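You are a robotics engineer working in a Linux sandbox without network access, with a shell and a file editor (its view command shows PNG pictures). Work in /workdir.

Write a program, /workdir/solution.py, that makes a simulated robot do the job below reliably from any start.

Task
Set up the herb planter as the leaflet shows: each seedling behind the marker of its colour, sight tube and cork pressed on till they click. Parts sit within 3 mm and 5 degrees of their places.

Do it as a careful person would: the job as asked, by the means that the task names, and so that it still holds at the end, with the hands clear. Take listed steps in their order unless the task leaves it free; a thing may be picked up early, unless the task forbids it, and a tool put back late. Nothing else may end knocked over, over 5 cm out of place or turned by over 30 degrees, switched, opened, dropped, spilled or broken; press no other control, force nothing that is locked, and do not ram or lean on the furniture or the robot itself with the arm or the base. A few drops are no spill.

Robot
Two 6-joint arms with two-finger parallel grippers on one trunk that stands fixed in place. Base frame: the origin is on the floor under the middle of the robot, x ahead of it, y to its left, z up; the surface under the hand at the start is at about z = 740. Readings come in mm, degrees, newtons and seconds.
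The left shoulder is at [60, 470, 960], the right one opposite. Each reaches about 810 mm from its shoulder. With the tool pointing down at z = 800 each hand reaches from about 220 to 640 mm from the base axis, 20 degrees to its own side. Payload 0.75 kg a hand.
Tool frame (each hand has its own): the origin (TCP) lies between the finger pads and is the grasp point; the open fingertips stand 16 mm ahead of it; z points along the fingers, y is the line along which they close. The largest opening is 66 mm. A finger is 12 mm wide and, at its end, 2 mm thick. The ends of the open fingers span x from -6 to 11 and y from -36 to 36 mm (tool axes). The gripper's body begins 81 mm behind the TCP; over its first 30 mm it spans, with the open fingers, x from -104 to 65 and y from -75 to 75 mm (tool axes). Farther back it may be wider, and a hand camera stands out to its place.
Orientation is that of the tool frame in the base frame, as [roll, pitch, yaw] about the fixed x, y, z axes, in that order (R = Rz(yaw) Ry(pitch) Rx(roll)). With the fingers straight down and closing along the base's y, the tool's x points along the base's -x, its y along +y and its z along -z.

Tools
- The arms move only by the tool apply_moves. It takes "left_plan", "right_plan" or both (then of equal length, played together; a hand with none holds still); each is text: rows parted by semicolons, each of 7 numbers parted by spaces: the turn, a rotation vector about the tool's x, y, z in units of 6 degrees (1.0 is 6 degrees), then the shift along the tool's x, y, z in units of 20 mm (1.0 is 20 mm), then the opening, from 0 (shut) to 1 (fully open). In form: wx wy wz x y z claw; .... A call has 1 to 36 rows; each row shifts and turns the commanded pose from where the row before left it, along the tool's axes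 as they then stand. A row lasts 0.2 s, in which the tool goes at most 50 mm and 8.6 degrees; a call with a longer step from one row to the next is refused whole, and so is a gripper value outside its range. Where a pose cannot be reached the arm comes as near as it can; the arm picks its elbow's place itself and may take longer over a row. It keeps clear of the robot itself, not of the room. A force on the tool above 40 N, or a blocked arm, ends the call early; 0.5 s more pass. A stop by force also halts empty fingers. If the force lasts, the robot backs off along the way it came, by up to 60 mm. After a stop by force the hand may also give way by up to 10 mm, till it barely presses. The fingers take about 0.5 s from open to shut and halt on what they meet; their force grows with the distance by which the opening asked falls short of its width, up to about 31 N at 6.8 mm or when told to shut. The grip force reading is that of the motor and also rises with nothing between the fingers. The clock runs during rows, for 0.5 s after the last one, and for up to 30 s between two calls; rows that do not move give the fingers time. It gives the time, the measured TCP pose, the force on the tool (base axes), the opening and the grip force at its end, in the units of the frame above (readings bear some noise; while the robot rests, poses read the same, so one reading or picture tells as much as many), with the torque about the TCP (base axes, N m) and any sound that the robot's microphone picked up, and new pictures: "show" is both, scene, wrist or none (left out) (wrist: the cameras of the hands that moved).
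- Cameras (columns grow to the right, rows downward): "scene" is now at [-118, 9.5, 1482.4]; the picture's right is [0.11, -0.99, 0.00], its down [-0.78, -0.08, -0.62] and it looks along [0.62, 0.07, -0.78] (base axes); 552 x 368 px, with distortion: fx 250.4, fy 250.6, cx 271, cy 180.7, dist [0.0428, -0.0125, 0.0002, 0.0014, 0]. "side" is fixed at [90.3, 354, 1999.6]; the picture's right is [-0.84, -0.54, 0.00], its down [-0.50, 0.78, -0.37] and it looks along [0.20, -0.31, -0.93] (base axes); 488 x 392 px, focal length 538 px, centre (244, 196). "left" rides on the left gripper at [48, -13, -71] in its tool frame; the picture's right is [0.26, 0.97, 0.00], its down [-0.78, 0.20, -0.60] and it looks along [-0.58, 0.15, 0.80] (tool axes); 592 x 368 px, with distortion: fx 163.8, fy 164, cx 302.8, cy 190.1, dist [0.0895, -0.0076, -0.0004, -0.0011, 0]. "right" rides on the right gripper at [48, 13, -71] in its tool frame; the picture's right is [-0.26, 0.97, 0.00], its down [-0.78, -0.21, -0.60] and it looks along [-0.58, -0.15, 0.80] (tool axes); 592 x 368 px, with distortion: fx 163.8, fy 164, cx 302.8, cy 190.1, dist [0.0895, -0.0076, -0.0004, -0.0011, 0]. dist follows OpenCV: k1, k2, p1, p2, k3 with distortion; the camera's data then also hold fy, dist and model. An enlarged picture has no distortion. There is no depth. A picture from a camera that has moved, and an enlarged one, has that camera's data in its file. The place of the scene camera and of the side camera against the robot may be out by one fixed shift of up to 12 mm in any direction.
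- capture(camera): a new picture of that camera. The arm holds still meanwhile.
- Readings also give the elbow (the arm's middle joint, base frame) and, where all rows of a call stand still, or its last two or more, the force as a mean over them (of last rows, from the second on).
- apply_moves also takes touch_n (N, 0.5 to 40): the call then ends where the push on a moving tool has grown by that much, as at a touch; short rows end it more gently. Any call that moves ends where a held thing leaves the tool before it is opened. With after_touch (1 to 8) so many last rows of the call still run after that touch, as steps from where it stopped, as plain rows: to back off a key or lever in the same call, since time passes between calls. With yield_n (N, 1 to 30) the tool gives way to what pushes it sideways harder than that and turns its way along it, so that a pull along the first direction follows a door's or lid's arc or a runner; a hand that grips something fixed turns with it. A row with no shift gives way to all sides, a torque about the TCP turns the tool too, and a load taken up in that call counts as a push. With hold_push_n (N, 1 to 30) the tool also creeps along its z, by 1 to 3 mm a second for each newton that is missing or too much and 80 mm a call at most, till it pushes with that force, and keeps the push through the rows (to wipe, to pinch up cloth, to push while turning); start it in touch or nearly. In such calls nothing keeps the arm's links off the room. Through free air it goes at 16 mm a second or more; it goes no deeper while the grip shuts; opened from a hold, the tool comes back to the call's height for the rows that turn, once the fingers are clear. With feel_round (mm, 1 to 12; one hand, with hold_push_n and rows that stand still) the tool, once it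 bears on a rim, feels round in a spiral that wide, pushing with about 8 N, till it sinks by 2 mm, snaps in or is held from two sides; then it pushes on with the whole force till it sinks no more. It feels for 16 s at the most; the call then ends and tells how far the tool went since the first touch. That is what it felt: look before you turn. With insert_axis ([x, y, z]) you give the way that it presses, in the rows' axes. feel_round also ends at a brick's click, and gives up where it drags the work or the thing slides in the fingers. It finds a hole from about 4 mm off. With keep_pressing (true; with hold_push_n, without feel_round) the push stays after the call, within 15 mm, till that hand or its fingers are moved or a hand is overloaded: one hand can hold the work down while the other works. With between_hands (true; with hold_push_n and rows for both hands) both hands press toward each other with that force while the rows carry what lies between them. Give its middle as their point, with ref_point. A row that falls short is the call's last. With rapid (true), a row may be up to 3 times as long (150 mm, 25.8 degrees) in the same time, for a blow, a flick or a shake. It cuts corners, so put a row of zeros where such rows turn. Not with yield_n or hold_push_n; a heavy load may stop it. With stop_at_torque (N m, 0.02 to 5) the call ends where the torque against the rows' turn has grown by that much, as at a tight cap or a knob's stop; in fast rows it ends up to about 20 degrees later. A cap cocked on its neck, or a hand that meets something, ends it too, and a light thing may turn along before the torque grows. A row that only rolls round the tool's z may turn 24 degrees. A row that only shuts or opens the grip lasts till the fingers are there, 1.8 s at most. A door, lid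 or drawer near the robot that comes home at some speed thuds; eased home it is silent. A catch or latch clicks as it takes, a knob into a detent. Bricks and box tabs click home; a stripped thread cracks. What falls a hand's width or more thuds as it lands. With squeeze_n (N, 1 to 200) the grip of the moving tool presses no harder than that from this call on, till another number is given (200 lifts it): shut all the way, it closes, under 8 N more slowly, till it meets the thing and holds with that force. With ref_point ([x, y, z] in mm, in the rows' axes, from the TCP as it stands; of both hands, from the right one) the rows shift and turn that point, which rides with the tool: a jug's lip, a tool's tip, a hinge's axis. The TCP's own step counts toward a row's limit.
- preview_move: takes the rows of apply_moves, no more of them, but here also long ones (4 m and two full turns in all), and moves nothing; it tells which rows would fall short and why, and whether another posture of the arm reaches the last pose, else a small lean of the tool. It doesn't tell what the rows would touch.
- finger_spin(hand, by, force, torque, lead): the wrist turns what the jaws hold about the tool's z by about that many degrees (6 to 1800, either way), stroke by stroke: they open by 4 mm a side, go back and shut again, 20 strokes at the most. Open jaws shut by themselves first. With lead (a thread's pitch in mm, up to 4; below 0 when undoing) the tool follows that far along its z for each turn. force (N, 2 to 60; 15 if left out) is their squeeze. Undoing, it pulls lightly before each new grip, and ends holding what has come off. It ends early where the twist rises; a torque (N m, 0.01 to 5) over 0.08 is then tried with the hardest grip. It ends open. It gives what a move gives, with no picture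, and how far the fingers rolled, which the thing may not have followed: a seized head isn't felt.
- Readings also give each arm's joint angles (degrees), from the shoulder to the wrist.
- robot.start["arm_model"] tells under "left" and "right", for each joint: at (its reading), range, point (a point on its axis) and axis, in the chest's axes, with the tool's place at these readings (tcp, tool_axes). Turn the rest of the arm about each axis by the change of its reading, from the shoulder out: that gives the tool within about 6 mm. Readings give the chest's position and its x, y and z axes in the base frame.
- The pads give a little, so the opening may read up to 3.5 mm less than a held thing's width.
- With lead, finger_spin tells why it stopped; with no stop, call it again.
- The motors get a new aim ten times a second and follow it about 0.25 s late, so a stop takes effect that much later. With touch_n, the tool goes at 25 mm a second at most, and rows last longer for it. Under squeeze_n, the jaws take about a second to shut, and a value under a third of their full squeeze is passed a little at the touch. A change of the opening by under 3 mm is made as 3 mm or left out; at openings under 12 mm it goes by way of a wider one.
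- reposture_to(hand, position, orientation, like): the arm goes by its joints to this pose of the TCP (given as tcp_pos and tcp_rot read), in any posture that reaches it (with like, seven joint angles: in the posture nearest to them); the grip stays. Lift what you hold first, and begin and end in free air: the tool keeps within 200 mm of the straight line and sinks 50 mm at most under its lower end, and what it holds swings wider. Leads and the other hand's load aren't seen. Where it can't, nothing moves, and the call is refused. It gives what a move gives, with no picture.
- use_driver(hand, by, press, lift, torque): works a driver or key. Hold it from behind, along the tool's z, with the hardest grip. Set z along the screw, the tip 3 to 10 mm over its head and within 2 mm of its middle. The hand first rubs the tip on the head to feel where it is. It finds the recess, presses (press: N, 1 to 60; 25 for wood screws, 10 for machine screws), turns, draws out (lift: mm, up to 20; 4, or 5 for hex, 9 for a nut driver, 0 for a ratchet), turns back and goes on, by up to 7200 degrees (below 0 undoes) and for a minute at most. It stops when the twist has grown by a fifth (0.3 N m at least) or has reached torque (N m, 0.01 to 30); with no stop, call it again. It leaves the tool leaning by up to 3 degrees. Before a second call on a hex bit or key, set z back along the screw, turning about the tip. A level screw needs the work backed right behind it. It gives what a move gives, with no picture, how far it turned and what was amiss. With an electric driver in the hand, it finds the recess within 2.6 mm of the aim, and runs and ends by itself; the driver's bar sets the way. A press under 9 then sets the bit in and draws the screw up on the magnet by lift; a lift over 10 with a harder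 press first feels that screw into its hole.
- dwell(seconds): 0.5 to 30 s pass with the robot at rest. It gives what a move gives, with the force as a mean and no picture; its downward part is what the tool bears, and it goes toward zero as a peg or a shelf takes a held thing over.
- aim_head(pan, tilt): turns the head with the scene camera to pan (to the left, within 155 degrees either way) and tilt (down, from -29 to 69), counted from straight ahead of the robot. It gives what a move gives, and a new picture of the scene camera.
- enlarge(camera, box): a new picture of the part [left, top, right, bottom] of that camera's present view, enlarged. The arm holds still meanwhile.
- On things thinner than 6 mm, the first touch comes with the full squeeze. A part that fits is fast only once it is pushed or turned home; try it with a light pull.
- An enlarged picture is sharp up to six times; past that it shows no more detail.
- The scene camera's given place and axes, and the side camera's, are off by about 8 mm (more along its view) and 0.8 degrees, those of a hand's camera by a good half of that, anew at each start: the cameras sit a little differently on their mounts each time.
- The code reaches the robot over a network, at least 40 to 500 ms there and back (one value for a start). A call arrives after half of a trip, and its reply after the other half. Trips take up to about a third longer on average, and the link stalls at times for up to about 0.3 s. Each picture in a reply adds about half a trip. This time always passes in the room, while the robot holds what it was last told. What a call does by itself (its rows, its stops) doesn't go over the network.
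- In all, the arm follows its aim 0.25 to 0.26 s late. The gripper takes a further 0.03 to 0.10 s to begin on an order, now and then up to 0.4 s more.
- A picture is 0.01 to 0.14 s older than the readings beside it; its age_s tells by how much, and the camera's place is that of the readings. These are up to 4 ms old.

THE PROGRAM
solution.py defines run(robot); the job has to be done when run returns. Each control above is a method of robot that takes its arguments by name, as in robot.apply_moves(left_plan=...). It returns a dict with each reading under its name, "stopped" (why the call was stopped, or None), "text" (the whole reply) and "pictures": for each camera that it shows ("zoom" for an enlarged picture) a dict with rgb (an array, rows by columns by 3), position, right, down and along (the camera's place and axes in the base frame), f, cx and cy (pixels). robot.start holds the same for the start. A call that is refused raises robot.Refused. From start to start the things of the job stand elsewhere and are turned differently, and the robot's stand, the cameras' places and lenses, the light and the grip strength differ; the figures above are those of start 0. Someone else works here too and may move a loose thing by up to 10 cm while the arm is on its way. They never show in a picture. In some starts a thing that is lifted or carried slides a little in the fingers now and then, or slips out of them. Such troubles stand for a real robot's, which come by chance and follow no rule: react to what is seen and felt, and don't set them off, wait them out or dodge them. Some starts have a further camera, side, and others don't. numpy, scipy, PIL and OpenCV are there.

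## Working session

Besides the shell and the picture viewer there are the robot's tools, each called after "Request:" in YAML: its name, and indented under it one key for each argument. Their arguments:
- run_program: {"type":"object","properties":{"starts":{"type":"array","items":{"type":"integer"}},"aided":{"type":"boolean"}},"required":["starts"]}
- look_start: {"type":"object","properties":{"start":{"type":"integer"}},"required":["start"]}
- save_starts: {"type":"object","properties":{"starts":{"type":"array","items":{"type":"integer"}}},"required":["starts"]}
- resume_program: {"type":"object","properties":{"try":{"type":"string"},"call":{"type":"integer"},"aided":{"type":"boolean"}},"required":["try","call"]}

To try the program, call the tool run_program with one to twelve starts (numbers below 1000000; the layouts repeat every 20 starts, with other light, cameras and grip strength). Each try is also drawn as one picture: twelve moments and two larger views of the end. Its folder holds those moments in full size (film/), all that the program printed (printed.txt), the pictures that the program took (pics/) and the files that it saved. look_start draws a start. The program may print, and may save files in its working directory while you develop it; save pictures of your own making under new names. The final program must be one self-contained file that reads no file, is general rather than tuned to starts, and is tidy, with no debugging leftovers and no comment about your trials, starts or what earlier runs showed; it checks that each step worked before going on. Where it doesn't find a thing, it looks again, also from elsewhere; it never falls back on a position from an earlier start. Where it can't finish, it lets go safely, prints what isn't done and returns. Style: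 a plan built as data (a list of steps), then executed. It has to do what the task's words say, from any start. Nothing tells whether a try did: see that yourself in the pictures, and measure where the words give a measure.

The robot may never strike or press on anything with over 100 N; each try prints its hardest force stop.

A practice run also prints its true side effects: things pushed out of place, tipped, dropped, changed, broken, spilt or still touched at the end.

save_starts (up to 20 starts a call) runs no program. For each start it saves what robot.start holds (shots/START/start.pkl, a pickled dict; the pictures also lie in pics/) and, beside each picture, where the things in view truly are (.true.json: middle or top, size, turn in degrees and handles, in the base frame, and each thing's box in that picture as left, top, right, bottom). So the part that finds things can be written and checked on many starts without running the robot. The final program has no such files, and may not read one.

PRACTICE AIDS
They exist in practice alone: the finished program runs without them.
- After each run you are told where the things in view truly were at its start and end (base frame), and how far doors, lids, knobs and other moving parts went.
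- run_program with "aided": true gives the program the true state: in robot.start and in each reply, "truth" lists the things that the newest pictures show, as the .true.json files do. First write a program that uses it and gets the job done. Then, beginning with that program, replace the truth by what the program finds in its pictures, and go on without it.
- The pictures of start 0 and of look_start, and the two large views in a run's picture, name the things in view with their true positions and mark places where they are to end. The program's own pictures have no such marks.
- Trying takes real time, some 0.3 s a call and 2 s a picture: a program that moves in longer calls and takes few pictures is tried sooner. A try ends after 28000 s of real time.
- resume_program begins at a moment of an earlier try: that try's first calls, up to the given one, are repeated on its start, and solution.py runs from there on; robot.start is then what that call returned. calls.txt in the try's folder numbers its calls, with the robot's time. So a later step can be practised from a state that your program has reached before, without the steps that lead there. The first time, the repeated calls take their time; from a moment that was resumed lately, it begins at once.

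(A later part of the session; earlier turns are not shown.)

```bash
cd /workdir && for r in 030_start160 030_start161 030_start163 030_start166; do echo "== $r"; grep -h "FORCED\|SLIP\|TILTED\|MAPPED\|STEP FAILED\|Trouble\|survey missing\|FETCH\|END\|Traceback" runs/$r/dev.txt | sed -E 's/ +/ /g' | cut -c1-150 | awk '{k=$0; sub(/#[0-9]+/,"",k); if (c[k]++<1) print}' | head -70; done
```

```text
== 030_start160
#7 survey missing [] 
#20 FETCH float [381.2 177.6 752. ] lean 0 left h-36 t10 t 52.7
#63 FETCH deck [384.3 -22.7 752. ] lean 0 left h-0 t25 t 108.8
#123 FETCH tube [526.8 176.5 752. ] lean 0 left h-35 t15 t 173.8
#140 FORCED DROP at row 2 of 11
#140 SLIP tube at [535.3 172.1 861.6] from [528.1 175.8 752. ] ['travel', 'arrive', 'put'] F [ 0. -1.1 -3.6]
Trouble: the tube has slipped out of the left hand
#146 FETCH tube [534.7 172.2 752. ] lean 0 left h-35 t15 t 203.6
#192 FETCH cork [457.3 179.2 752. ] lean 0 left h-45 t15 t 264.6
Trouble: the left camera does not show the cork where it was
#203 survey missing [] float 0.00
#203 FETCH cork [532.2 157.4 752. ] lean 0 left h-65 t20 t 281.5
#220 FORCED DROP at row 13 of 24
#220 SLIP cork at [377.1 -43.4 864.9] from [531.7 156.1 752. ] ['travel', 'arrive', 'put'] F [-0.1 -0.3 1.1]
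Trouble: the cork has slipped out of the left hand
#226 FETCH cork [416.8 -0.1 752. ] lean 0 right h35 t20 t 320.5
#275 FETCH pot [296.7 173.1 752. ] lean 0 left h-85 t15 t 389.2
#291 FORCED DROP at row 16 of 19
#291 SLIP pot at [505.6 48. 818.5] from [296.3 172.7 752. ] ['travel', 'arrive', 'put'] F [ 1. -0.6 1.5]
Trouble: the pot has slipped out of the left hand
 TILTED slotted plant pot [511.0, 62.0, 822.0] -59.0 35
 MAPPED pot [550.7 45.7 774.9] lean 73 toward -26 trough [500.5 -23.8 752. ]
Trouble: no hand can bring the pot to its place
 MAPPED pot [550.6 45.8 774.9] lean 73 toward -26 trough [500.5 -23.7 752. ]
 MAPPED pot [550.5 45.9 774.9] lean 73 toward -26 trough [500.5 -23.7 752. ]
 MAPPED pot [550.5 45.8 774.9] lean 73 toward -26 trough [500.5 -23.7 752. ]
#309 STEP FAILED basil pot
 MAPPED pot [550.4 45.9 774.9] lean 73 toward -27 trough [500.5 -23.7 752. ]
 MAPPED pot [550.6 45.8 774.9] lean 73 toward -27 trough [500.5 -23.7 752. ]
 MAPPED pot [550.7 45.8 774.9] lean 73 toward -27 trough [500.5 -23.7 752. ]
 MAPPED pot [550.5 45.8 774.9] lean 73 toward -27 trough [500.5 -23.7 752. ]
 MAPPED pot [550.6 45.9 774.9] lean 73 toward -27 trough [500.5 -23.7 752. ]
#327 STEP FAILED chives pot
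 MAPPED pot [550.9 45.9 774.9] lean 73 toward -27 trough [500.5 -23.7 752. ]
 MAPPED pot [550.8 45.8 774.9] lean 73 toward -27 trough [500.5 -23.7 752. ]
 MAPPED pot [550.8 45.9 774.9] lean 73 toward -27 trough [500.5 -23.7 752. ]
#345 STEP FAILED parsley pot
#348 FETCH basil marker [ 518.3 -229.2 752. ] lean 0 right h2 t40 t 425.3
#363 FORCED DROP at row 11 of 18
#363 SLIP basil marker at [475.4 26.1 829.4] from [ 518.7 -229.4 752. ] ['travel', 'arrive', 'put'] F [-4.1 -7.7 -0.4]
Trouble: the basil marker has slipped out of the right hand
#369 survey missing ['basil marker'] float 0.00
 TILTED basil marker [508.0, -31.0, 814.0] -97.0 90
 MAPPED pot [550.7 45.8 774.9] lean 73 toward -27 trough [500.4 -23.7 752. ]
#377 FETCH basil marker [438.5 38. 752.8] lean 8 left h57 t12 t 531.9
Trouble: the left camera does not show the basil marker where it was
 MAPPED pot [550.9 45.8 774.9] lean 73 toward -28 trough [500.5 -23.7 752. ]
 MAPPED basil marker [ 317.3 -148.6 754. ] lean 90 toward 152 trough [500.5 -23.7 752. ]
Trouble: no hand can bring the basil marker to its place
#387 survey missing [] basil m 0.63 float 0.00
 MAPPED pot [550.8 45.8 774.9] lean 73 toward -28 trough [500.4 -23.7 752. ]
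 MAPPED basil marker [ 317.3 -148.6 754. ] lean 90 toward 152 trough [500.4 -23.7 752. ]
 MAPPED pot [550.4 45.8 774.9] lean 73 toward -27 trough [500.4 -23.7 752. ]
 MAPPED basil marker [ 318.4 -149.4 754. ] lean 90 toward 152 trough [500.4 -23.7 752. ]
 MAPPED pot [550.6 45.8 774.9] lean 73 toward -27 trough [500.4 -23.7 752. ]
 MAPPED basil marker [ 317.4 -148.9 754. ] lean 90 toward 152 trough [500.4 -23.7 752. ]
#393 STEP FAILED basil marker
 MAPPED basil marker [ 318.3 -149.4 754. ] lean 90 toward 151 trough [500.4 -23.7 752. ]
#396 FETCH chives marker [ 378.2 -227.7 752. ] lean 0 right h-1 t15 t 549.2
#432 FETCH chives marker [456.9 -93.2 780. ] lean 0 right h-1 t25 t 617.0
#470 FETCH parsley marker [ 448.2 -228.5 752. ] lean 0 right h-2 t10 t 666.5
#513 survey missing [] basil m 0.57 float 0.00
 TILTED slotted plant pot [511.0, 62.0, 821.0] -60.0 33
 MAPPED pot [550.3 46.2 774.9] lean 73 toward -27 trough [500.2 -23.9 752. ]
 MAPPED basil marker [ 317.3 -148.9 754. ] lean 90 toward 151 trough [500.2 -23.9 752. ]
#516 survey missing [] basil m 0.62 float 0.00
 MAPPED pot [549.9 46.2 774.9] lean 73 toward -26 trough [500.3 -23.9 752. ]
 MAPPED basil marker [ 316.6 -148.5 754. ] lean 90 toward 151 trough [500.3 -23.9 752. ]
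#516 END real 1047s cpu 263s
== 030_start161
#7 survey missing [] 
#20 FETCH float [378.6 199.8 752. ] lean 0 left h-35 t10 t 52.2
#56 FETCH deck [385.1 -0.5 752. ] lean 0 left h0 t20 t 104.6
#108 FETCH tube [524. 201.1 752. ] lean 0 left h-35 t15 t 164.9
#129 FORCED DROP at row 4 of 10
#129 SLIP tube at [508.6 148.4 849.9] from [525.5 200.4 752. ] ['travel', 'arrive', 'put'] F [-4.9 3.3 0.3]
Trouble: the tube has slipped out of the left hand
#135 FETCH tube [527.8 202.3 752. ] lean 0 left h-25 t15 t 204.1
#188 FETCH cork [454.7 202.7 752. ] lean 0 left h-25 t15 t 280.5
#213 FETCH cork [377.2 -20.2 752. ] lean 0 right h90 t15 t 313.8
#262 FETCH pot [294.3 194. 752. ] lean 0 left h-35 t10 t 387.6
#280 FORCED DROP at row 19 of 20
#280 SLIP pot at [507.1 71. 819. ] from [294. 193.5 752. ] ['travel', 'arrive', 'put'] F [ 1.1 -1.2 2.5]
Trouble: the pot has slipped out of the left hand
#286 survey missing [] float 0.00
 TILTED slotted plant pot [507.0, 64.0, 821.0] -104.0 32
 MAPPED pot [508.4 72. 808.4] lean 30 toward -174 trough [501.2 0.4 752. ]
#286 FETCH pot [517.9 73. 792. ] lean 30 left h-152 t18 t 425.7
Trouble: the left camera does not show the pot where it was
 MAPPED pot [508.3 72. 808.4] lean 30 toward -174 trough [501.3 0.4 752. ]
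#293 FETCH pot [517.9 73.1 792. ] lean 30 left h-157 t17 t 456.3
 MAPPED pot [508.3 72. 808.4] lean 30 toward -174 trough [501.2 0.4 752. ]
#300 FETCH pot [517.9 73.1 792. ] lean 30 left h-152 t18 t 485.0
 MAPPED pot [508.4 72. 808.4] lean 30 toward -174 trough [501.3 0.4 752. ]
#307 FETCH pot [517.9 73.1 792. ] lean 30 left h-157 t17 t 511.6
#324 survey missing ['pot'] float 0.00
#327 STEP FAILED basil pot
 TILTED slotted plant pot [507.0, 64.0, 822.0] -106.0 36
 MAPPED pot [503.2 69.7 812.5] lean 26 toward -180 trough [501.3 0.4 752. ]
#341 FETCH pot [295. 110.9 752. ] lean 0 right h65 t25 t 604.3
#384 FETCH pot [511.5 69.8 795.4] lean 26 right h26 t49 t 664.7
#422 FETCH parsley seedling [296.8 -49.3 752. ] lean 0 right h65 t15 t 728.0
#456 FETCH chives seedling [ 297.8 -189.9 752. ] lean 0 right h105 t25 t 781.0
#493 FETCH basil marker [ 522.2 -204.9 752. ] lean 0 right h8 t35 t 837.9
#536 FETCH chives marker [ 382.7 -205.7 752. ] lean 0 right h0 t20 t 900.1
#574 FETCH parsley marker [ 452.4 -205.7 752. ] lean 0 right h-0 t10 t 953.9
#588 FORCED DROP at row 10 of 12
#588 SLIP parsley marker at [456.7 -67.7 809.9] from [ 452. -205.7 752. ] ['travel', 'arrive', 'put'] F [1.3 1.4 1.7]
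Trouble: the parsley marker has slipped out of the right hand
#594 FETCH parsley marker [463.7 -70.3 785.5] lean 1 right h-0 t16 t 985.0
Trouble: the right camera does not show the parsley marker where it was
#605 survey missing [] parsley m 0.63 float 0.00
 TILTED parsley marker [442.0, -73.0, 754.0] -92.0 90
#605 FETCH parsley marker [467.7 -67.3 785.5] lean 1 right h-0 t16 t 1016.4
#612 survey missing [] parsley m 0.58 float 0.00
#612 FETCH parsley marker [467.7 -67. 785.5] lean 1 right h-0 t16 t 1035.7
#623 survey missing [] parsley m 0.59 float 0.00
#623 FETCH parsley marker [467.8 -68.3 785.5] lean 1 right h-0 t16 t 1062.4
#634 survey missing [] parsley m 0.57 float 0.00
#634 FETCH parsley marker [468. -63.9 785.5] lean 1 right h-1 t16 t 1088.9
#636 STEP FAILED parsley marker
#641 survey missing [] parsley m 0.53 float 0.00
#644 survey missing [] parsley m 0.52 float 0.00
#647 survey missing [] parsley m 0.55 float 0.00
#647 END real 1442s cpu 346s
== 030_start163
#7 survey missing [] 
#20 FETCH float [388.1 145.1 752. ] lean 0 left h-45 t15 t 58.2
#59 FETCH deck [392. -55.1 752. ] lean 0 right h-0 t10 t 123.8
#118 FETCH tube [534. 144.6 752. ] lean 0 left h-35 t20 t 208.7
#189 FETCH cork [464.5 147.2 752. ] lean 0 left h-25 t20 t 322.7
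#204 FORCED DROP at row 3 of 19
#204 SLIP cork at [459.9 93.8 837.5] from [464. 146.6 752. ] ['travel', 'arrive', 'put'] F [-3.3 2.6 -0.7]
Trouble: the cork has slipped out of the left hand
#210 survey missing [] float 0.00
#210 FETCH cork [468.8 144.4 752. ] lean 0 left h-25 t20 t 357.3
#236 FETCH cork [383.2 -72. 752. ] lean 0 right h50 t10 t 404.5
Trouble: the pot seems to have been moved
#244 FETCH cork [382.6 -71.4 752. ] lean 0 right h45 t10 t 425.9
#296 FETCH pot [303.7 140.5 752. ] lean 0 right h65 t30 t 515.9
Trouble: the right camera does not show the pot where it was
#303 FETCH pot [329.8 112.1 752. ] lean 0 right h65 t30 t 530.7
#319 FORCED DROP at row 11 of 20
#319 SLIP pot at [509.3 13.4 887. ] from [329.4 112.4 752. ] ['travel', 'arrive', 'put'] F [-5. -4.7 -0.9]
Trouble: the pot has slipped out of the right hand
#325 FETCH pot [437.5 64.5 752. ] lean 0 left h-25 t20 t 574.5
#362 FETCH pot [303.3 57.5 752. ] lean 0 right h65 t20 t 642.3
#378 FORCED DROP at row 2 of 17
#378 SLIP pot at [304. 62.3 849.3] from [303.5 57.3 752. ] ['travel', 'arrive', 'put'] F [ 0.7 1.5 -1.8]
#384 FETCH pot [304.3 61.8 752. ] lean 0 right h65 t20 t 685.0
#422 FETCH pot [302.8 -25.8 752. ] lean 0 right h55 t10 t 751.4
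#458 FETCH parsley seedling [ 303.1 -103.1 752. ] lean 0 right h55 t10 t 815.8
#498 FETCH basil seedling [ 302.8 -173.3 752. ] lean 0 left h-65 t35 t 883.1
#534 FETCH chives seedling [ 302.3 -243.5 752. ] lean 0 right h5 t15 t 952.9
#572 FETCH basil marker [ 526.1 -260.9 752. ] lean 0 right h-3 t25 t 1023.3
#620 FETCH chives marker [ 386.8 -260.4 752. ] lean 0 right h-1 t10 t 1104.9
#635 FORCED DROP at row 7 of 16
#635 SLIP chives marker at [ 457.1 -115.9 839.1] from [ 386.4 -260.3 752. ] ['travel', 'arrive', 'put'] F [-3.4 -3.3 -0.2]
Trouble: the chives marker has slipped out of the right hand
 TILTED chives marker [438.0, -149.0, 754.0] -144.0 90
 MAPPED chives marker [ 434.9 -149.9 754. ] lean 90 toward 126 trough [508.8 -55.9 752. ]
#641 FETCH chives marker [ 450.6 -171.8 754. ] lean 90 right h126 t35 t 1141.4
Trouble: stopped in row 1 (right hand): the force on the tool passed its limit at 40 N (the readings are from after the stop); the commanded pose is n
#694 survey missing ['chives marker'] float 0.00
Trouble: no chives marker is in sight
#809 STEP FAILED chives marker
#814 FETCH parsley marker [ 456.2 -260.5 752. ] lean 0 right h-3 t10 t 1497.0
 TILTED chives marker [216.0, -371.0, 742.0] 140.0 90
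#859 END real 1933s cpu 421s
== 030_start166
#7 survey missing [] 
#20 FETCH float [469.9 232.8 752. ] lean 0 left h-25 t20 t 57.1
#63 FETCH deck [474.5 32.6 752. ] lean 0 left h-0 t20 t 126.4
Trouble: the pot seems to have been moved
#70 FETCH deck [474.6 32.6 752. ] lean 0 left h-0 t20 t 138.8
#95 survey missing ['deck'] cork 0.58
#106 FETCH deck [468.2 8.7 752. ] lean 0 left h-0 t20 t 201.9
#130 FETCH deck [465.5 11. 752. ] lean 0 left h-1 t20 t 235.1
#154 FETCH deck [464.3 12.1 752. ] lean 0 left h-1 t20 t 268.9
#182 FETCH deck [464.2 11.9 752. ] lean 0 left h-1 t20 t 308.3
#208 FETCH deck [463.1 11.4 752. ] lean 0 left h-0 t20 t 343.4
#232 FETCH deck [462.8 12.5 752. ] lean 0 left h-1 t20 t 376.2
#260 FETCH deck [462.3 12.4 752. ] lean 0 left h-0 t20 t 414.9
Trouble: the cork seems to have been moved
#284 survey missing ['deck'] cork 0.57
Trouble: the left hand cannot reach that far
#344 FETCH deck [466.3 10.1 752. ] lean 0 left h-1 t20 t 544.1
#369 FETCH deck [462.7 12.4 752. ] lean 0 left h-1 t20 t 579.0
#425 FETCH tube [616.2 232.9 752. ] lean 0 left h-25 t25 t 656.5
#495 FETCH cork [524.5 226.2 752. ] lean 0 left h-25 t15 t 762.1
#524 FETCH cork [465. 14.6 752. ] lean 0 right h80 t30 t 809.5
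#580 FETCH pot [385.6 228.7 752. ] lean 0 left h-115 t35 t 906.2
#621 FETCH pot [385.3 145.4 752. ] lean 0 left h-115 t35 t 978.8
Trouble: the left camera does not show the pot where it was
#628 survey missing [] float 0.00
#628 FETCH pot [470.2 151.1 752. ] lean 0 left h-85 t35 t 998.7
#670 FETCH pot [385.1 61.9 752. ] lean 0 right h15 t40 t 1067.9
#686 FORCED DROP at row 9 of 18
#686 SLIP pot at [520.7 -8.1 831.3] from [383.4 62.4 752. ] ['travel', 'arrive', 'put'] F [-4.9 -6.5 0.7]
Trouble: the pot has slipped out of the right hand
#692 FETCH pot [446.2 15.3 752. ] lean 0 right h105 t40 t 1111.8
#744 FETCH parsley seedling [385.6 -15.1 752. ] lean 0 right h-5 t40 t 1199.5
#787 FETCH basil seedling [385.5 -85.3 752. ] lean 0 left h-55 t30 t 1272.8
#803 FORCED DROP at row 3 of 17
#803 SLIP basil seedling at [404.8 -70.1 840.7] from [384.6 -86.6 752. ] ['travel', 'arrive', 'put'] F [-3.6 5.7 0.2]
Trouble: the basil seedling has slipped out of the left hand
#809 FETCH basil seedling [382.8 -84.6 752. ] lean 0 left h-55 t30 t 1315.5
#851 FETCH chives seedling [ 385.2 -155.6 752. ] lean 0 left h-55 t40 t 1388.8
#892 FETCH basil marker [ 609.7 -173.4 752. ] lean 0 right h-1 t40 t 1458.1
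#958 FETCH basil marker [545.2 -37. 780. ] lean 0 left h-10 t45 t 1565.9
#998 FETCH chives marker [ 469.7 -172.7 752. ] lean 0 right h14 t50 t 1638.5
Trouble: the grip on the chives marker has missed
 TILTED chives marker [501.0, -154.0, 779.0] -89.0 6
#1016 FETCH chives marker [ 468.5 -172.7 752. ] lean 0 right h15 t50 t 1678.0
#1030 FORCED DROP at row 13 of 14
#1030 SLIP chives marker at [538.7 -40.2 801.1] from [ 471.6 -173.2 752. ] ['travel', 'arrive', 'put'] F [-3.4 -4.2 0.6]
Trouble: the chives marker has slipped out of the right hand
#1036 survey missing ['chives marker'] float 0.00
 TILTED chives marker [585.0, -7.0, 818.0] -85.0 45
Trouble: no chives marker is in sight
 MAPPED chives marker [549.9 -34.5 809.8] lean 27 toward -164 trough [588.7 30.8 752. ]
#1126 FETCH chives marker [561.5 -31.1 785.7] lean 27 left h-7 t60 t 1914.4
Trouble: the left camera does not show the chives marker where it was
#1132 STEP FAILED chives marker
#1137 survey missing [] chives m 0.55 float 0.00
 MAPPED chives marker [536.5 -32.3 820.8] lean 31 toward 155 trough [588.6 30.9 752. ]
#1137 FETCH parsley marker [ 538.5 -173.8 752. ] lean 0 right h3 t40 t 1951.7
#1163 FORCED DROP at row 18 of 28
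#1163 SLIP parsley marker at [530.5 -41.5 898.2] from [ 539.4 -173.9 752. ] ['travel', 'arrive', 'put'] F [0.6 0.7 1.2]
Trouble: the parsley marker has slipped out of the right hand
 MAPPED chives marker [536.4 -32.2 820.8] lean 31 toward 155 trough [588.6 30.9 752. ]
#1169 FETCH parsley marker [527.2 -46.9 752. ] lean 0 right h5 t40 t 2010.5
 TILTED chives marker [533.0, 62.0, 754.0] -173.0 90
 MAPPED chives marker [535.8 -34.2 820.8] lean 31 toward 155 trough [588.9 31.1 752. ]
#1223 survey missing [] chives m 0.60 float 0.00
 MAPPED chives marker [535.8 -34.1 820.8] lean 31 toward 155 trough [588.9 31. 752. ]
#1223 END real 2378s cpu 512s
```

```bash
cd /workdir && for r in 030_start168 030_start170 030_start171 030_start174; do echo "== $r"; grep -h "FORCED\|SLIP\|TILTED\|MAPPED\|STEP FAILED\|Trouble\|survey missing\|FETCH\|END\|Traceback" runs/$r/dev.txt | grep -v "FORCED" | sed -E 's/ +/ /g; s/trough \[.*//; s/\[.travel.*//; s/ t [0-9.]*$//' | cut -c1-130 | awk '{k=$0; sub(/#[0-9]+/,"",k); gsub(/\.[0-9]/,"",k); if (c[k]++<1) print}' | grep -v "FETCH.*752. \] lean 0" | head -44; done
```

```text
== 030_start168
#7 survey missing [] 
#20 FETCH float [465.9 150.4 748.6] lean 1 left h-15 t24
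Trouble: the left camera does not show the kit where it was
#28 FETCH float [465.4 150.1 748.6] lean 1 left h-20 t24
#45 survey missing ['float'] 
#46 SLIP float at [322.6 376.5 961.3] from [464. 138.5 748.6] 
Trouble: the float has slipped out of the left hand
#52 survey missing [] float 0.58
 TILTED level float [309.0, 409.0, 763.0] -56.0 64
 MAPPED float [ 676.2 -230.7 762. ] lean 90 toward -85 
Trouble: no hand can bring the float to its place
#55 survey missing [] float 0.62
 MAPPED float [ 676. -229.6 762. ] lean 90 toward -85 
 MAPPED float [ 676.1 -229.7 762. ] lean 90 toward -85 
#58 STEP FAILED float
#61 survey missing [] float 0.59
#61 FETCH deck [460.2 -54.2 768.7] lean 2 right h0 t19
Trouble: the right camera does not show the deck where it was
#68 survey missing [] float 0.60
 MAPPED float [ 674.3 -230.2 762. ] lean 90 toward -85 
#252 SLIP cork at [539.8 140.3 836.8] from [538.9 142.6 752. ] 
Trouble: the cork has slipped out of the left hand
 MAPPED float [ 674.4 -229.7 762. ] lean 90 toward -84 
#395 SLIP pot at [381.9 50.9 849.5] from [380.4 49.3 752. ] 
Trouble: the pot has slipped out of the right hand
#452 SLIP pot at [385.4 -31. 782.6] from [382.3 -32.9 752. ] ['move', 'draw_out', 'fetch'] F [-0.1 -0.4 -2.8]
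 MAPPED float [ 674.9 -227.1 762. ] lean 90 toward -84 
#626 SLIP basil marker at [ 615.2 -127.4 904.9] from [ 614.2 -262.4 752. ] 
Trouble: the basil marker has slipped out of the right hand
#632 survey missing [] basil m 0.50
 TILTED basil marker [618.0, -401.0, 755.0] 118.0 68
 MAPPED basil marker [734.6 -83.8 742. ] lean 90 toward -2 
 MAPPED float [ 674.4 -226.2 762. ] lean 90 toward -84 
Trouble: no hand can bring the basil marker to its place
#635 survey missing [] basil m 0.48
 MAPPED basil marker [734.7 -83.7 742. ] lean 90 toward -3 
#641 survey missing [] basil m 0.49
 MAPPED float [ 674.3 -225.7 762. ] lean 90 toward -84 
 MAPPED float [ 674.4 -226. 762. ] lean 90 toward -84 
#644 STEP FAILED basil marker
#726 survey missing [] basil m 0.53
#729 survey missing [] basil m 0.55
#729 END real 1436s cpu 320s
== 030_start170
#7 survey missing [] 
#291 SLIP pot at [588.6 34.4 816.1] from [386. 147.5 752. ] 
Trouble: the pot has slipped out of the left hand
#297 survey missing [] float 0.00
 TILTED slotted plant pot [562.0, 44.0, 820.0] -45.0 28
#297 FETCH pot [565.9 99.9 811. ] lean 0 left h-25 t30
Trouble: the left camera does not show the pot where it was
#304 FETCH pot [565.9 99.8 811. ] lean 0 left h-20 t30
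#311 FETCH pot [566. 100. 811.] lean 0 left h-25 t30
#318 FETCH pot [565.8 100. 811. ] lean 0 left h-20 t30
#325 FETCH pot [566. 100.1 811. ] lean 0 left h-25 t30
#327 STEP FAILED chives pot
#332 FETCH pot [565.8 100.2 811. ] lean 0 left h-0 t40
Trouble: no hand can bring the pot to its place
#346 survey missing [] pot 0.00 float 0.00
#355 STEP FAILED parsley pot
#383 SLIP basil seedling at [591.8 106.1 849.1] from [385.2 -84. 752. ] 
Trouble: the basil seedling has slipped out of the left hand
 TILTED basil seedling [462.0, 49.0, 769.0] -90.0 90
 MAPPED basil seedling [492.9 38.2 768.3] lean 87 toward -180 
#389 FETCH basil seedling [531.3 38.2 766.3] lean 87 left h0 t25
#464 FETCH basil marker [548.5 -35.8 780. ] lean 0 left h-1 t40
Trouble: no hand can bring the chives marker to its place
#516 STEP FAILED chives marker
#534 SLIP parsley marker at [544.8 -36.4 805.6] from [ 540. -172. 752.] 
Trouble: the parsley marker has slipped out of the right hand
 TILTED parsley marker [518.0, -66.0, 767.0] -90.0 68
 MAPPED parsley marker [451.6 225.3 780. ] lean 15 toward -173 
#540 FETCH parsley marker [458.4 226.1 753.9] lean 15 left h21 t54
Trouble: the left camera does not show the parsley marker where it was
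#558 survey missing [] parsley m 0.51 float 0.00
 MAPPED parsley marker [446.3 234.7 782.9] lean 13 toward 154 
#558 FETCH parsley marker [451.7 232. 756.6] lean 13 left h-2 t47
#565 survey missing [] parsley m 0.56 float 0.00
#565 FETCH parsley marker [451.8 232.3 756.6] lean 13 left h-2 t47
#572 survey missing [] parsley m 0.52 float 0.00
#572 FETCH parsley marker [451.7 232.2 756.6] lean 13 left h-1 t47
#574 STEP FAILED parsley marker
#579 survey missing [] parsley m 0.58 float 0.00
 MAPPED parsley marker [447.2 232.8 782.9] lean 13 toward 155 
 MAPPED parsley marker [447.2 232.9 782.9] lean 13 toward 156 
#585 END real 1380s cpu 321s
== 030_start171
#7 survey missing [] 
Trouble: the deck seems to have been moved
#42 survey missing ['float'] 
#77 SLIP deck at [431.7 -28.8 763.4] from [447.6 -10.6 752. ] 
Trouble: the deck has slipped out of the left hand
Trouble: the pot seems to have been moved
#134 survey missing ['deck'] 
#531 SLIP parsley seedling at [386.9 -53.2 851.4] from [359.3 -58.5 752. ] 
Trouble: the parsley seedling has slipped out of the right hand
#537 survey missing [] float 0.00
#591 SLIP basil seedling at [564.5 65.5 842.8] from [ 360.2 -129.2 752. ] 
Trouble: the basil seedling has slipped out of the left hand
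 TILTED basil seedling [462.0, -2.0, 769.0] -90.0 90
 MAPPED basil seedling [466.3 -6.5 768.3] lean 87 toward -179 
#597 FETCH basil seedling [504.7 -5.9 766.3] lean 87 left h1 t35
Trouble: the left camera does not show the basil seedling where it was
#640 FETCH basil seedling [563.3 63. 790.2] lean 0 left h-63 t30
#765 SLIP basil marker at [ 587.5 -216.1 849. ] from [ 588.2 -213.6 752. ] 
Trouble: the basil marker has slipped out of the right hand
 TILTED basil marker [608.0, -190.0, 766.0] -39.0 117
 MAPPED basil marker [ 623.9 -191.5 756.6] lean 113 toward -53 
Trouble: no hand can bring the basil marker to its place
 MAPPED basil marker [ 624. -191.4 756.6] lean 113 toward -53 
#783 STEP FAILED basil marker
#869 END real 1714s cpu 356s
== 030_start174
#7 survey missing [] 
#125 SLIP tube at [522.2 29.6 835.7] from [547.6 103.4 752. ] 
Trouble: the tube has slipped out of the left hand
 TILTED clear sight tube [527.0, 85.0, 765.0] 179.0 90
 MAPPED tube [538.5 94.2 765. ] lean 90 toward 89 
#131 FETCH tube [538. 71.5 765. ] lean 90 left h-91 t25
#276 SLIP cork at [ 521.2 -220.8 817.8] from [477.3 106.1 752. ] 
Trouble: the cork has slipped out of the right hand
#282 survey missing [] float 0.00
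 TILTED cork stopper [513.0, -224.0, 820.0] -19.0 27
#282 FETCH cork [ 528.3 -215.9 800. ] lean 0 right h36 t15
Trouble: the cork does not sit in its place
 TILTED cork stopper [512.0, -225.0, 820.0] -31.0 26
#334 FETCH cork [ 526.8 -216.1 800. ] lean 0 right h30 t15
 TILTED cork stopper [512.0, -226.0, 820.0] -37.0 26
 TILTED cork stopper [513.0, -226.0, 820.0] -40.0 25
#415 FETCH cork [ 528.9 -218.2 800. ] lean 0 right h29 t15
Trouble: the right camera does not show the cork where it was
#426 FETCH cork [ 528.6 -218.1 800. ] lean 0 right h34 t15
#464 STEP FAILED cork
 TILTED cork stopper [509.0, -227.0, 823.0] -52.0 42
#599 SLIP parsley seedling at [ 520.7 -165.8 843.6] from [ 317.6 -144.9 752. ] 
Trouble: the parsley seedling has slipped out of the right hand
 TILTED parsley seedling [423.0, -135.0, 769.0] -123.0 90
 TILTED cork stopper [510.0, -227.0, 823.0] -52.0 42
 MAPPED parsley seedling [ 435.7 -127.5 768.1] lean 87 toward 148 
#605 FETCH parsley seedling [ 465.5 -145.8 766.3] lean 87 right h148 t35
#742 SLIP basil marker at [ 539.9 -186.5 912.7] from [ 544.7 -301.6 752. ] 
Trouble: the basil marker has slipped out of the right hand
 TILTED basil marker [515.0, -273.0, 760.0] -67.0 80
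 TILTED cork stopper [513.0, -225.0, 820.0] -37.0 23
 MAPPED basil marker [ 519.5 -275.9 753.5] lean 102 toward -49 
Trouble: no hand can bring the basil marker to its place
 MAPPED basil marker [ 519.6 -276.2 753.5] lean 102 toward -49 
 MAPPED basil marker [ 519.8 -276.2 753.5] lean 102 toward -48 
#760 STEP FAILED basil marker
 TILTED basil marker [515.0, -272.0, 760.0] -67.0 80
 TILTED cork stopper [513.0, -225.0, 819.0] -36.0 23
 MAPPED basil marker [ 518.1 -273.1 753.5] lean 102 toward -48 
 MAPPED basil marker [ 517.7 -272.6 753.5] lean 102 toward -49 
#863 END real 1821s cpu 362s
```

```bash
cd /workdir && W=170 dev/lg 030_start166 60 160 | head -70; echo; W=170 dev/lg 030_start168 0 50 | head -40
```

```text
#63 fit1 left d=[0.1 -0.2 0.3 0 0 0.1] 0.92 | float [-1.6 0.6 -0.7 -0.5 -0.6 0] 191/0.93
#63 off [0.1 -0.4 -0.7 -0.5 -0.6 -0.1] gap 20.0 F [3.3 -2.7 -2]
#63 FETCH deck [474.5 32.6 752] lean 0 left h-0 t20 t 126.4
#65 fit1 left d=[-2.5 -1.4 0.8 0.2 0.6 0.2] 0.86 | deck [-0.5 -0.6 0 0 0 -0.1] 578/0.96 | ?pot 122/0.14
Trouble: the pot seems to have been moved
#70 survey missing [] 
#70 FETCH deck [474.6 32.6 752] lean 0 left h-0 t20 t 138.8
#72 fit1 left d=[-0.2 -0.2 0.3 0 0.1 0] 0.95 | deck [-0.5 -0.8 0 0 0 0] 593/0.94
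#76 fit1 left d=[-0.6 0.2 -0.5 -0.1 -0.3 -0.2] 0.92 | deck [-0.5 0.1 0 0 0 -0.2] 1021/0.88
#80 line_up 4 [0.1 0.1 0 0 0.3 0] up 4.3
#82 sink 2 [0.2 -0.1 -1 0.1 0.2 -0.1] F [-0.2 1 0.8]
#83 shut 54.0
#85 fit1 left d=[-0.4 -0.6 0.3 0 0.1 0] 0.90 | ?pot 71/0.34 | deck [0.5 -0.1 -0.7 -0.3 -0.3 -0.1] 849/0.94
#87 PUT stop (np.float64(-45.0), np.float64(-20.0), np.float64(0.0)) gap 54.0 h-1 t19
#90 fit1 left d=[0 0.3 0.2 -0.1 0 0] 0.81 | board [0 0 0 0 0 0] 136/0.95 | ?pot 125/0.12 | deck [0.3 -0.1 -0.4 -0.2 0.2 -0.2] 1178/0.90
#90 off [-7.4 2.9 8.7 0.9 1 -0.2] gap 54.0 F [0.4 -0.7 0.4]
Trouble: the pot seems to have been moved
#95 survey missing ['deck'] cork 0.58
#95 PUT stop (np.float64(-45.0), np.float64(-20.0), np.float64(0.0)) gap 54.0 h-1 t20
#98 fit1 left d=[0.1 0.2 -0.2 0.1 0 0.1] 0.84 | board [0 0 0 0 0 0] 139/0.99 | ?pot 104/0.14 | deck [0 0 0.1 0.1 0 0] 1207/0.90
#98 off [-6 4.5 8.7 1 1.1 -0.3] gap 54.0 F [-3.6 3.4 0.5]
#101 fit1 left d=[-0.4 -0.1 0 -0.1 -0.1 -0.2] 0.91 | board [0 0 0 0 0 0] 159/0.99 | deck [-0.1 0.1 0 -0.1 -0.1 0] 1189/0.91
#101 off [2.8 -1.9 1.2 -0.1 -0.5 0] gap 54.0 F [-4.1 2.8 2]
#106 fit1 left d=[0.5 -0.6 1.2 -0.1 0.5 0.1] 0.94 | deck [0.3 -1.1 1 0.4 0 0.1] 1464/0.92
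#106 off [3.9 -3.8 1 0.4 0.1 0] gap 65.9 F [-0.2 -0.5 -3.5]
#106 FETCH deck [468.2 8.7 752] lean 0 left h-0 t20 t 201.9
#108 fit1 left d=[0.4 0 -0.3 0.1 -0.1 0] 0.95 | deck [0.2 0.6 0 0 0 -0.4] 579/0.93
#112 fit1 left d=[-0.4 0.1 -0.7 0 -0.3 -0.1] 0.92 | deck [-0.4 0.1 0 0 0 -0.2] 1036/0.88
#113 line_up 1 [-0.2 0 0 -0.1 -0.4 0] up 7.6
#114 sink 1 [-0.1 -0.3 -0.3 0 -0.2 -0.1] F [-3.1 3 1.5]
#115 shut 54.0
#117 fit1 left d=[-0.2 -0.1 0.3 0 -0.1 0] 0.92 | deck [-0.6 -0.7 -0.7 -0.2 -0.7 0.1] 853/0.94
#119 PUT stop (np.float64(-45.0), np.float64(-20.0), np.float64(0.0)) gap 54.0 h-0 t20
#122 fit1 left d=[-0.1 0.2 0.3 -0.1 0.1 -0.1] 0.90 | board [0 0 0 0 0 0] 152/0.97 | ?pot 38/0.00 | deck [0.2 -0.1 -0.3 -0.1 0.2 -0.1] 1233/0.89
#122 off [-2.4 2 13.8 0.3 0.4 -0.4] gap 54.0 F [-1.7 2.1 -0.7]
#125 fit1 left d=[-0.4 0.4 -0.2 0 -0.1 -0.2] 0.84 | board [0 0 0 0 0 0] 153/0.98 | ?pot 53/0.00 | deck [-0.1 0 0.1 0 -0.3 0.1] 1243/0.93
#125 off [0.2 0.2 0.4 0.2 -0.3 -0.3] gap 54.0 F [-5.3 4 7.1]
#130 fit1 left d=[0.6 -0.3 0.5 -0.1 0.4 0.1] 0.95 | deck [0 0 0.7 0.2 0 0.1] 1473/0.94
#130 off [1.1 -1.4 0.7 0.2 0 -0.4] gap 65.9 F [1.3 -1.1 -2.9]
#130 FETCH deck [465.5 11 752] lean 0 left h-1 t20 t 235.1
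#132 fit1 left d=[0.2 -0.1 -0.2 0.1 0 0.1] 0.97 | deck [0.4 0.2 0 0 0 -0.2] 586/0.94
#136 fit1 left d=[-0.3 0.3 -0.2 0 -0.3 -0.1] 0.91 | deck [-0.5 0.2 0 0 0 -0.2] 996/0.89
#137 line_up 1 [0.1 0 0 0.3 -0.5 0] up 3.9
#138 sink 1 [0.3 0 -0.1 0.4 -0.5 -0.3] F [-0.6 0.3 1.3]
#139 shut 54.0
#141 fit1 left d=[-0.5 0 0.1 -0.1 -0.1 -0.2] 0.93 | deck [-0.1 0.1 -0.6 -0.4 -0.4 -0.1] 847/0.93
#143 PUT stop (np.float64(-45.0), np.float64(-20.0), np.float64(0.0)) gap 54.0 h-1 t20
#146 fit2 left d=[-0.2 0 0.3 -0.2 0.1 -0.1] 0.89 | board [0 0 0 0 0 0] 155/0.97 | ?pot 40/0.00 | deck [1 -0.1 1.7 -0.9 -4.2 0.5] 1335/0.91
#146 off [-0.3 -0.4 9.1 1.1 -4 -0.4] gap 54.0 F [0.9 -0.2 -0.4]
#149 fit1 left d=[0.2 -0.1 -0.2 0.1 0 -0.1] 0.91 | board [0 0 0 0 0 0] 158/0.99 | ?pot 21/0.00 | deck [-0.1 0 0 -0.1 0.4 0] 1358/0.91
#149 off [-0.5 -0.5 0.9 0 -0.1 -0.5] gap 54.0 F [-5.4 3.8 6]
#154 fit1 left d=[0.4 0.2 0.9 -0.1 0.3 0.2] 0.95 | deck [0.4 0.2 0.9 0.3 -0.1 0.2] 1469/0.93
#154 off [0 -0.4 0.9 0.3 -0.1 -0.5] gap 65.9 F [1.7 -0.8 -3.1]
#154 FETCH deck [464.3 12.1 752] lean 0 left h-1 t20 t 268.9
#156 fit1 left d=[0.1 -0.5 -0.8 0.1 0 0.2] 0.96 | deck [0.8 0.2 0 0 0 -0.2] 589/0.94
#160 fit1 left d=[-0.3 0.2 0 0 -0.2 -0.1] 0.92 | deck [-0.5 0.1 0 0 0 -0.3] 966/0.90

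#7 survey missing [] 
#13 fit0 cal left d=[-2.6 -1.8 1 0.6 -0.9 -0.1] 0.78
#13 fit0 cal left d=[5.9 -3.6 -5.2 -0.6 0.5 -3.2] 0.45 | ?deck 34/0.00 | ?basil marker 36/0.32 | ?tube 82/0.08 | ?cork 61/0.06
#13 fit0 cal left d=[-7.4 -6.9 12.9 0.6 -0.9 -0.1] 0.79
#13 calibrated left [49.2 -11.6 -72.6] 0.70 true-read [27.4 3.9 0.9 0.6 -0.9 -0.1]
#20 fit0 cal right d=[-3.2 -2.4 0.7 0.4 -1 -1.3] 0.81
#20 fit0 cal right d=[2.9 9.9 -6.2 -0.5 0 1] 0.78
#20 fit0 cal right d=[6.7 -6.1 -7.4 -0.5 -0.1 -1.8] 0.75
#20 calibrated right [47.9 13 -75.4] 0.69 true-read [29.3 6.2 0.7 0.3 -1 1.7]
#20 FETCH float [465.9 150.4 748.6] lean 1 left h-15 t24 t 54.7
#23 fit3 left d=[0.5 0 0.3 0.2 0.1 -0.6] 0.56 | ?board 172/0.35 | ?deck 486/0.28 | float [2 -3.1 0 0 0 4.3] 63/0.69
Trouble: the left camera does not show the kit where it was
#28 survey missing [] 
#28 FETCH float [465.4 150.1 748.6] lean 1 left h-20 t24 t 75.6
#30 fit3 left d=[-3 -7.8 -3.7 0.2 -1 0.3] 0.68 | ?deck 506/0.24 | float [-1.9 -10.2 0 0 0 -4.5] 63/0.94
#34 fit3 left d=[-0.7 -1.1 3 0.4 0.9 0.2] 0.65 | ?pot 47/0.22 | float [0.3 -1.3 0 0 0 -0.3] 274/0.88 | ?cork 50/0.14
#36 line_up 2 [-0.1 0 0 0.6 0.7 -0.1] up 8.3
#37 sink 1 [0.7 -1.1 0 0.3 0.4 -0.3] F [-0.1 0 1.1]
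#38 shut 6.7
#40 fit3 left d=[-0.9 -0.1 1.1 0.1 0.1 0] 0.59 | ?deck 746/0.30 | ?pot 68/0.25 | ?cork 47/0.10 | float [0.5 -0.7 -3.3 -0.2 -0.5 0] 225/0.97
Trouble: the left camera does not show the kit where it was
#45 survey missing ['float'] 
#45 PUT float gap 6.7 h-34 t24
#46 FORCED DROP at row 1 of 21
 #46 ['heard: thud']
#46 SLIP float at [322.6 376.5 961.3] from [464 138.5 748.6] ['travel', 'arrive', 'put'] F [-2.9 1.8 -1.6]
Trouble: the float has slipped out of the left hand
```

```bash
cd /workdir && cat dev/st.py dev/show.py dev/t30.py dev/t53.py dev/ed.py
```

```text
from lib import *
import io
class _U(pickle.Unpickler):
    def persistent_load(s, p): return {'robot': lambda: None, 'kind': lambda: KINDS[p[1]], 'step': lambda: PLAN[p[1]], 'cls': lambda: globals()[p[1]]}[p[0]]()
def state(run,call=None):
    S=pickle.load(open(glob.glob('/workdir/runs/%s/states.pkl'%run)[0],'rb'))
    call=max(c for c in S if call is None or c<=call)
    j=Job.__new__(Job);j.__dict__.update(_U(io.BytesIO(S[call])).load());return j,call
def desc(T): return 'h%.0f t%.0f' % (np.degrees(np.arctan2(-T[0, 1], T[1, 1])), np.degrees(np.arccos(-T[2, 2])))
"""show.py RUN CALL... : overlay of logged fits"""
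from lib import *
def bodies_of(e):
    out=[]
    for b in e['bodies']:
        if b['name']: out.append(Body(KINDS[b['name']].shape,b['pose'],None,b['rides'],b['used']))
        else: out.append(finger_masks(e['gap']))
    return out
def picmap(run):
    cs=[int(l.split()[0]) for l in open(run+'/calls.txt') if l.split() and l.split()[-1] in('aim_head','capture','enlarge')]
    ps=sorted((p for p in glob.glob(run+'/pics/*.png') if not os.path.basename(p).startswith('000')),key=lambda p:int(os.path.basename(p).split('_')[0]))
    return dict(zip(cs,ps))
def views_of(run,e):
    m=picmap(run)
    V=[View(loadpic(m[c]),e['mount']) for c in e['calls']]
    for v in V[1:]: v.drift=v.mount@inverse(V[0].given)@v.given@inverse(v.mount)
    return V
if __name__=='__main__':
    run=glob.glob('/workdir/runs/'+sys.argv[1])[0]; L=pickle.load(open(run+'/log.pkl','rb')); ims=[]
    raw='raw' in sys.argv
    for c in sys.argv[2:]:
        if not c.isdigit(): continue
        e=[e for e in L if int(c) in e['calls']][-1]
        v=views_of(run,e)[e['calls'].index(int(c))]
        ims.append(cv2.resize(v.rgb.astype(np.uint8),None,fx=1.3,fy=1.3) if raw else draw(v,e["out"][0],bodies_of(e),1.3))
    h=max(i.shape[0] for i in ims); w=max(i.shape[1] for i in ims)
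    ims=[np.pad(i,((0,h-i.shape[0]),(0,w-i.shape[1]),(0,0))) for i in ims]
    if len(ims)%2 and len(ims)>1: ims.append(0*ims[0])
    im=np.vstack([np.hstack(ims[i:i+2]) for i in range(0,len(ims),2)])
    Image.fromarray(im).save('/workdir/dev/o.png')
from t16 import *
for shift in sorted(set(SHIFT.values())):
    b,H=world(shift);print('shift',shift)
    for h in H: h.angles=h.swing(h.angles,h.home,40)[-1]
    for step in PLAN:
        for k in range(3):
            t=time.time()
            p=max([p for p in b.parts if p.name==step.kind and p.step is None],key=lambda p:p.pose[1,3])
            grip,spin,place,last=next_carry(b,H,p,step);h=grip.hand
            A,B=p.pose@spin@grip.tool,b.seat(place)@last@grip.tool
            print('  ',step.name,'->',place.name,np.array(place.at) if place is not step else '',h.side,desc(A),desc(B),'%.0f %.0f'%(norm(h.gauge.arm(A)),norm(h.gauge.arm(B))),h.gauge.posture(A).round(),h.gauge.posture(B).round(),'%.1fs'%(time.time()-t))
            p.pose=b.seat(place)
            if place is step: p.step=step;break
        if step.clicks:
            T=stances(b,p,p.pose,touches_on(p.kind,H),HOVER);g=min(T,key=lambda g:g.cost+T[g][0]);A=p.pose@T[g][1]@g.tool
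            print('     press',g.hand.side,desc(A),'%.1f'%T[g][0],'%.0f'%norm(g.hand.gauge.arm(A)))
"""planner test for fallen parts"""
from t16 import *
import sys
from multiprocessing import Pool
def one(seed):
    rng=np.random.default_rng(seed); shifts=sorted(set(SHIFT.values())); shift=shifts[rng.integers(len(shifts))]
    b,H=world(shift); n=[i for i,s in enumerate(PLAN) if s.kind.split()[-1] in KS]; n=n[rng.integers(len(n))]
    for i,step in enumerate(PLAN[:n+1]):
        p=max([p for p in b.parts if p.name==step.kind and p.step is None],key=lambda p:p.pose[1,3])
        if i<n: p.pose=b.seat(step); p.step=step
    sh=p.kind.shape; a,c=p.pose[:3,3],b.seat(step)[:3,3]
    while True:
        pt=a+(c-a)*rng.uniform(0,1)+rng.normal(size=3)*30; pt[2]=752; pitch=p.kind.falls[int(rng.uniform()<0.2)*(len(p.kind.falls)-1)]; yaw=rng.uniform(0,360)
        F=pose(pt)@sh.resting(pitch,yaw)
        if clearances(b,carry(F,sh.cloud())+1.5*UP,b.known(p))[:-1].min()>1 and (abs(carry(inverse(b.board.pose),pt)[:2])<BOARD[:2]-15).all(): break
    p.pose=F; out='%d %s %s at %s pitch %d yaw %d:'%(seed,shift,step.kind,carry(inverse(b.board.pose),pt)[:2].round(),pitch,yaw); t=time.time()
    for k in range(7):
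        try: grip,spin,place,last=next_carry(b,H,p,step)
        except Trouble: out+=' NO WAY'; break
        h=grip.hand; A,B=p.pose@spin@grip.tool,b.seat(place)@last@grip.tool
        out+=' | %s %s>%s %s'%(h.side[0],desc(A),desc(B),'seat' if place is step else 'lie' if fallen(last) else 'up')
        p.pose=b.seat(place)@last
        if place is step: break
    return out+' %.0fs'%(time.time()-t)
KS=sys.argv[1].split(',')
for o in Pool(2).imap(one,range(int(sys.argv[2]),int(sys.argv[3]))): print(o,flush=True)
def sub(f,a,b,n=1):
    f='/workdir/'+f; s=open(f).read(); assert s.count(a)==n,(f,a,s.count(a)); open(f,'w').write(s.replace(a,b))
def between(f,a,b,new):
    f='/workdir/'+f; s=open(f).read(); i=s.index(a); j=s.index(b,i+1) if b else len(s); open(f,'w').write(s[:i]+new+s[j:])
K,V,B,H,R,J,W='src/25_kit.py','src/30_vision.py','src/45_bench.py','src/50_hand.py','src/55_reach.py','src/60_job.py','dev/wrap.py'
S='src/20_shapes.py'
```

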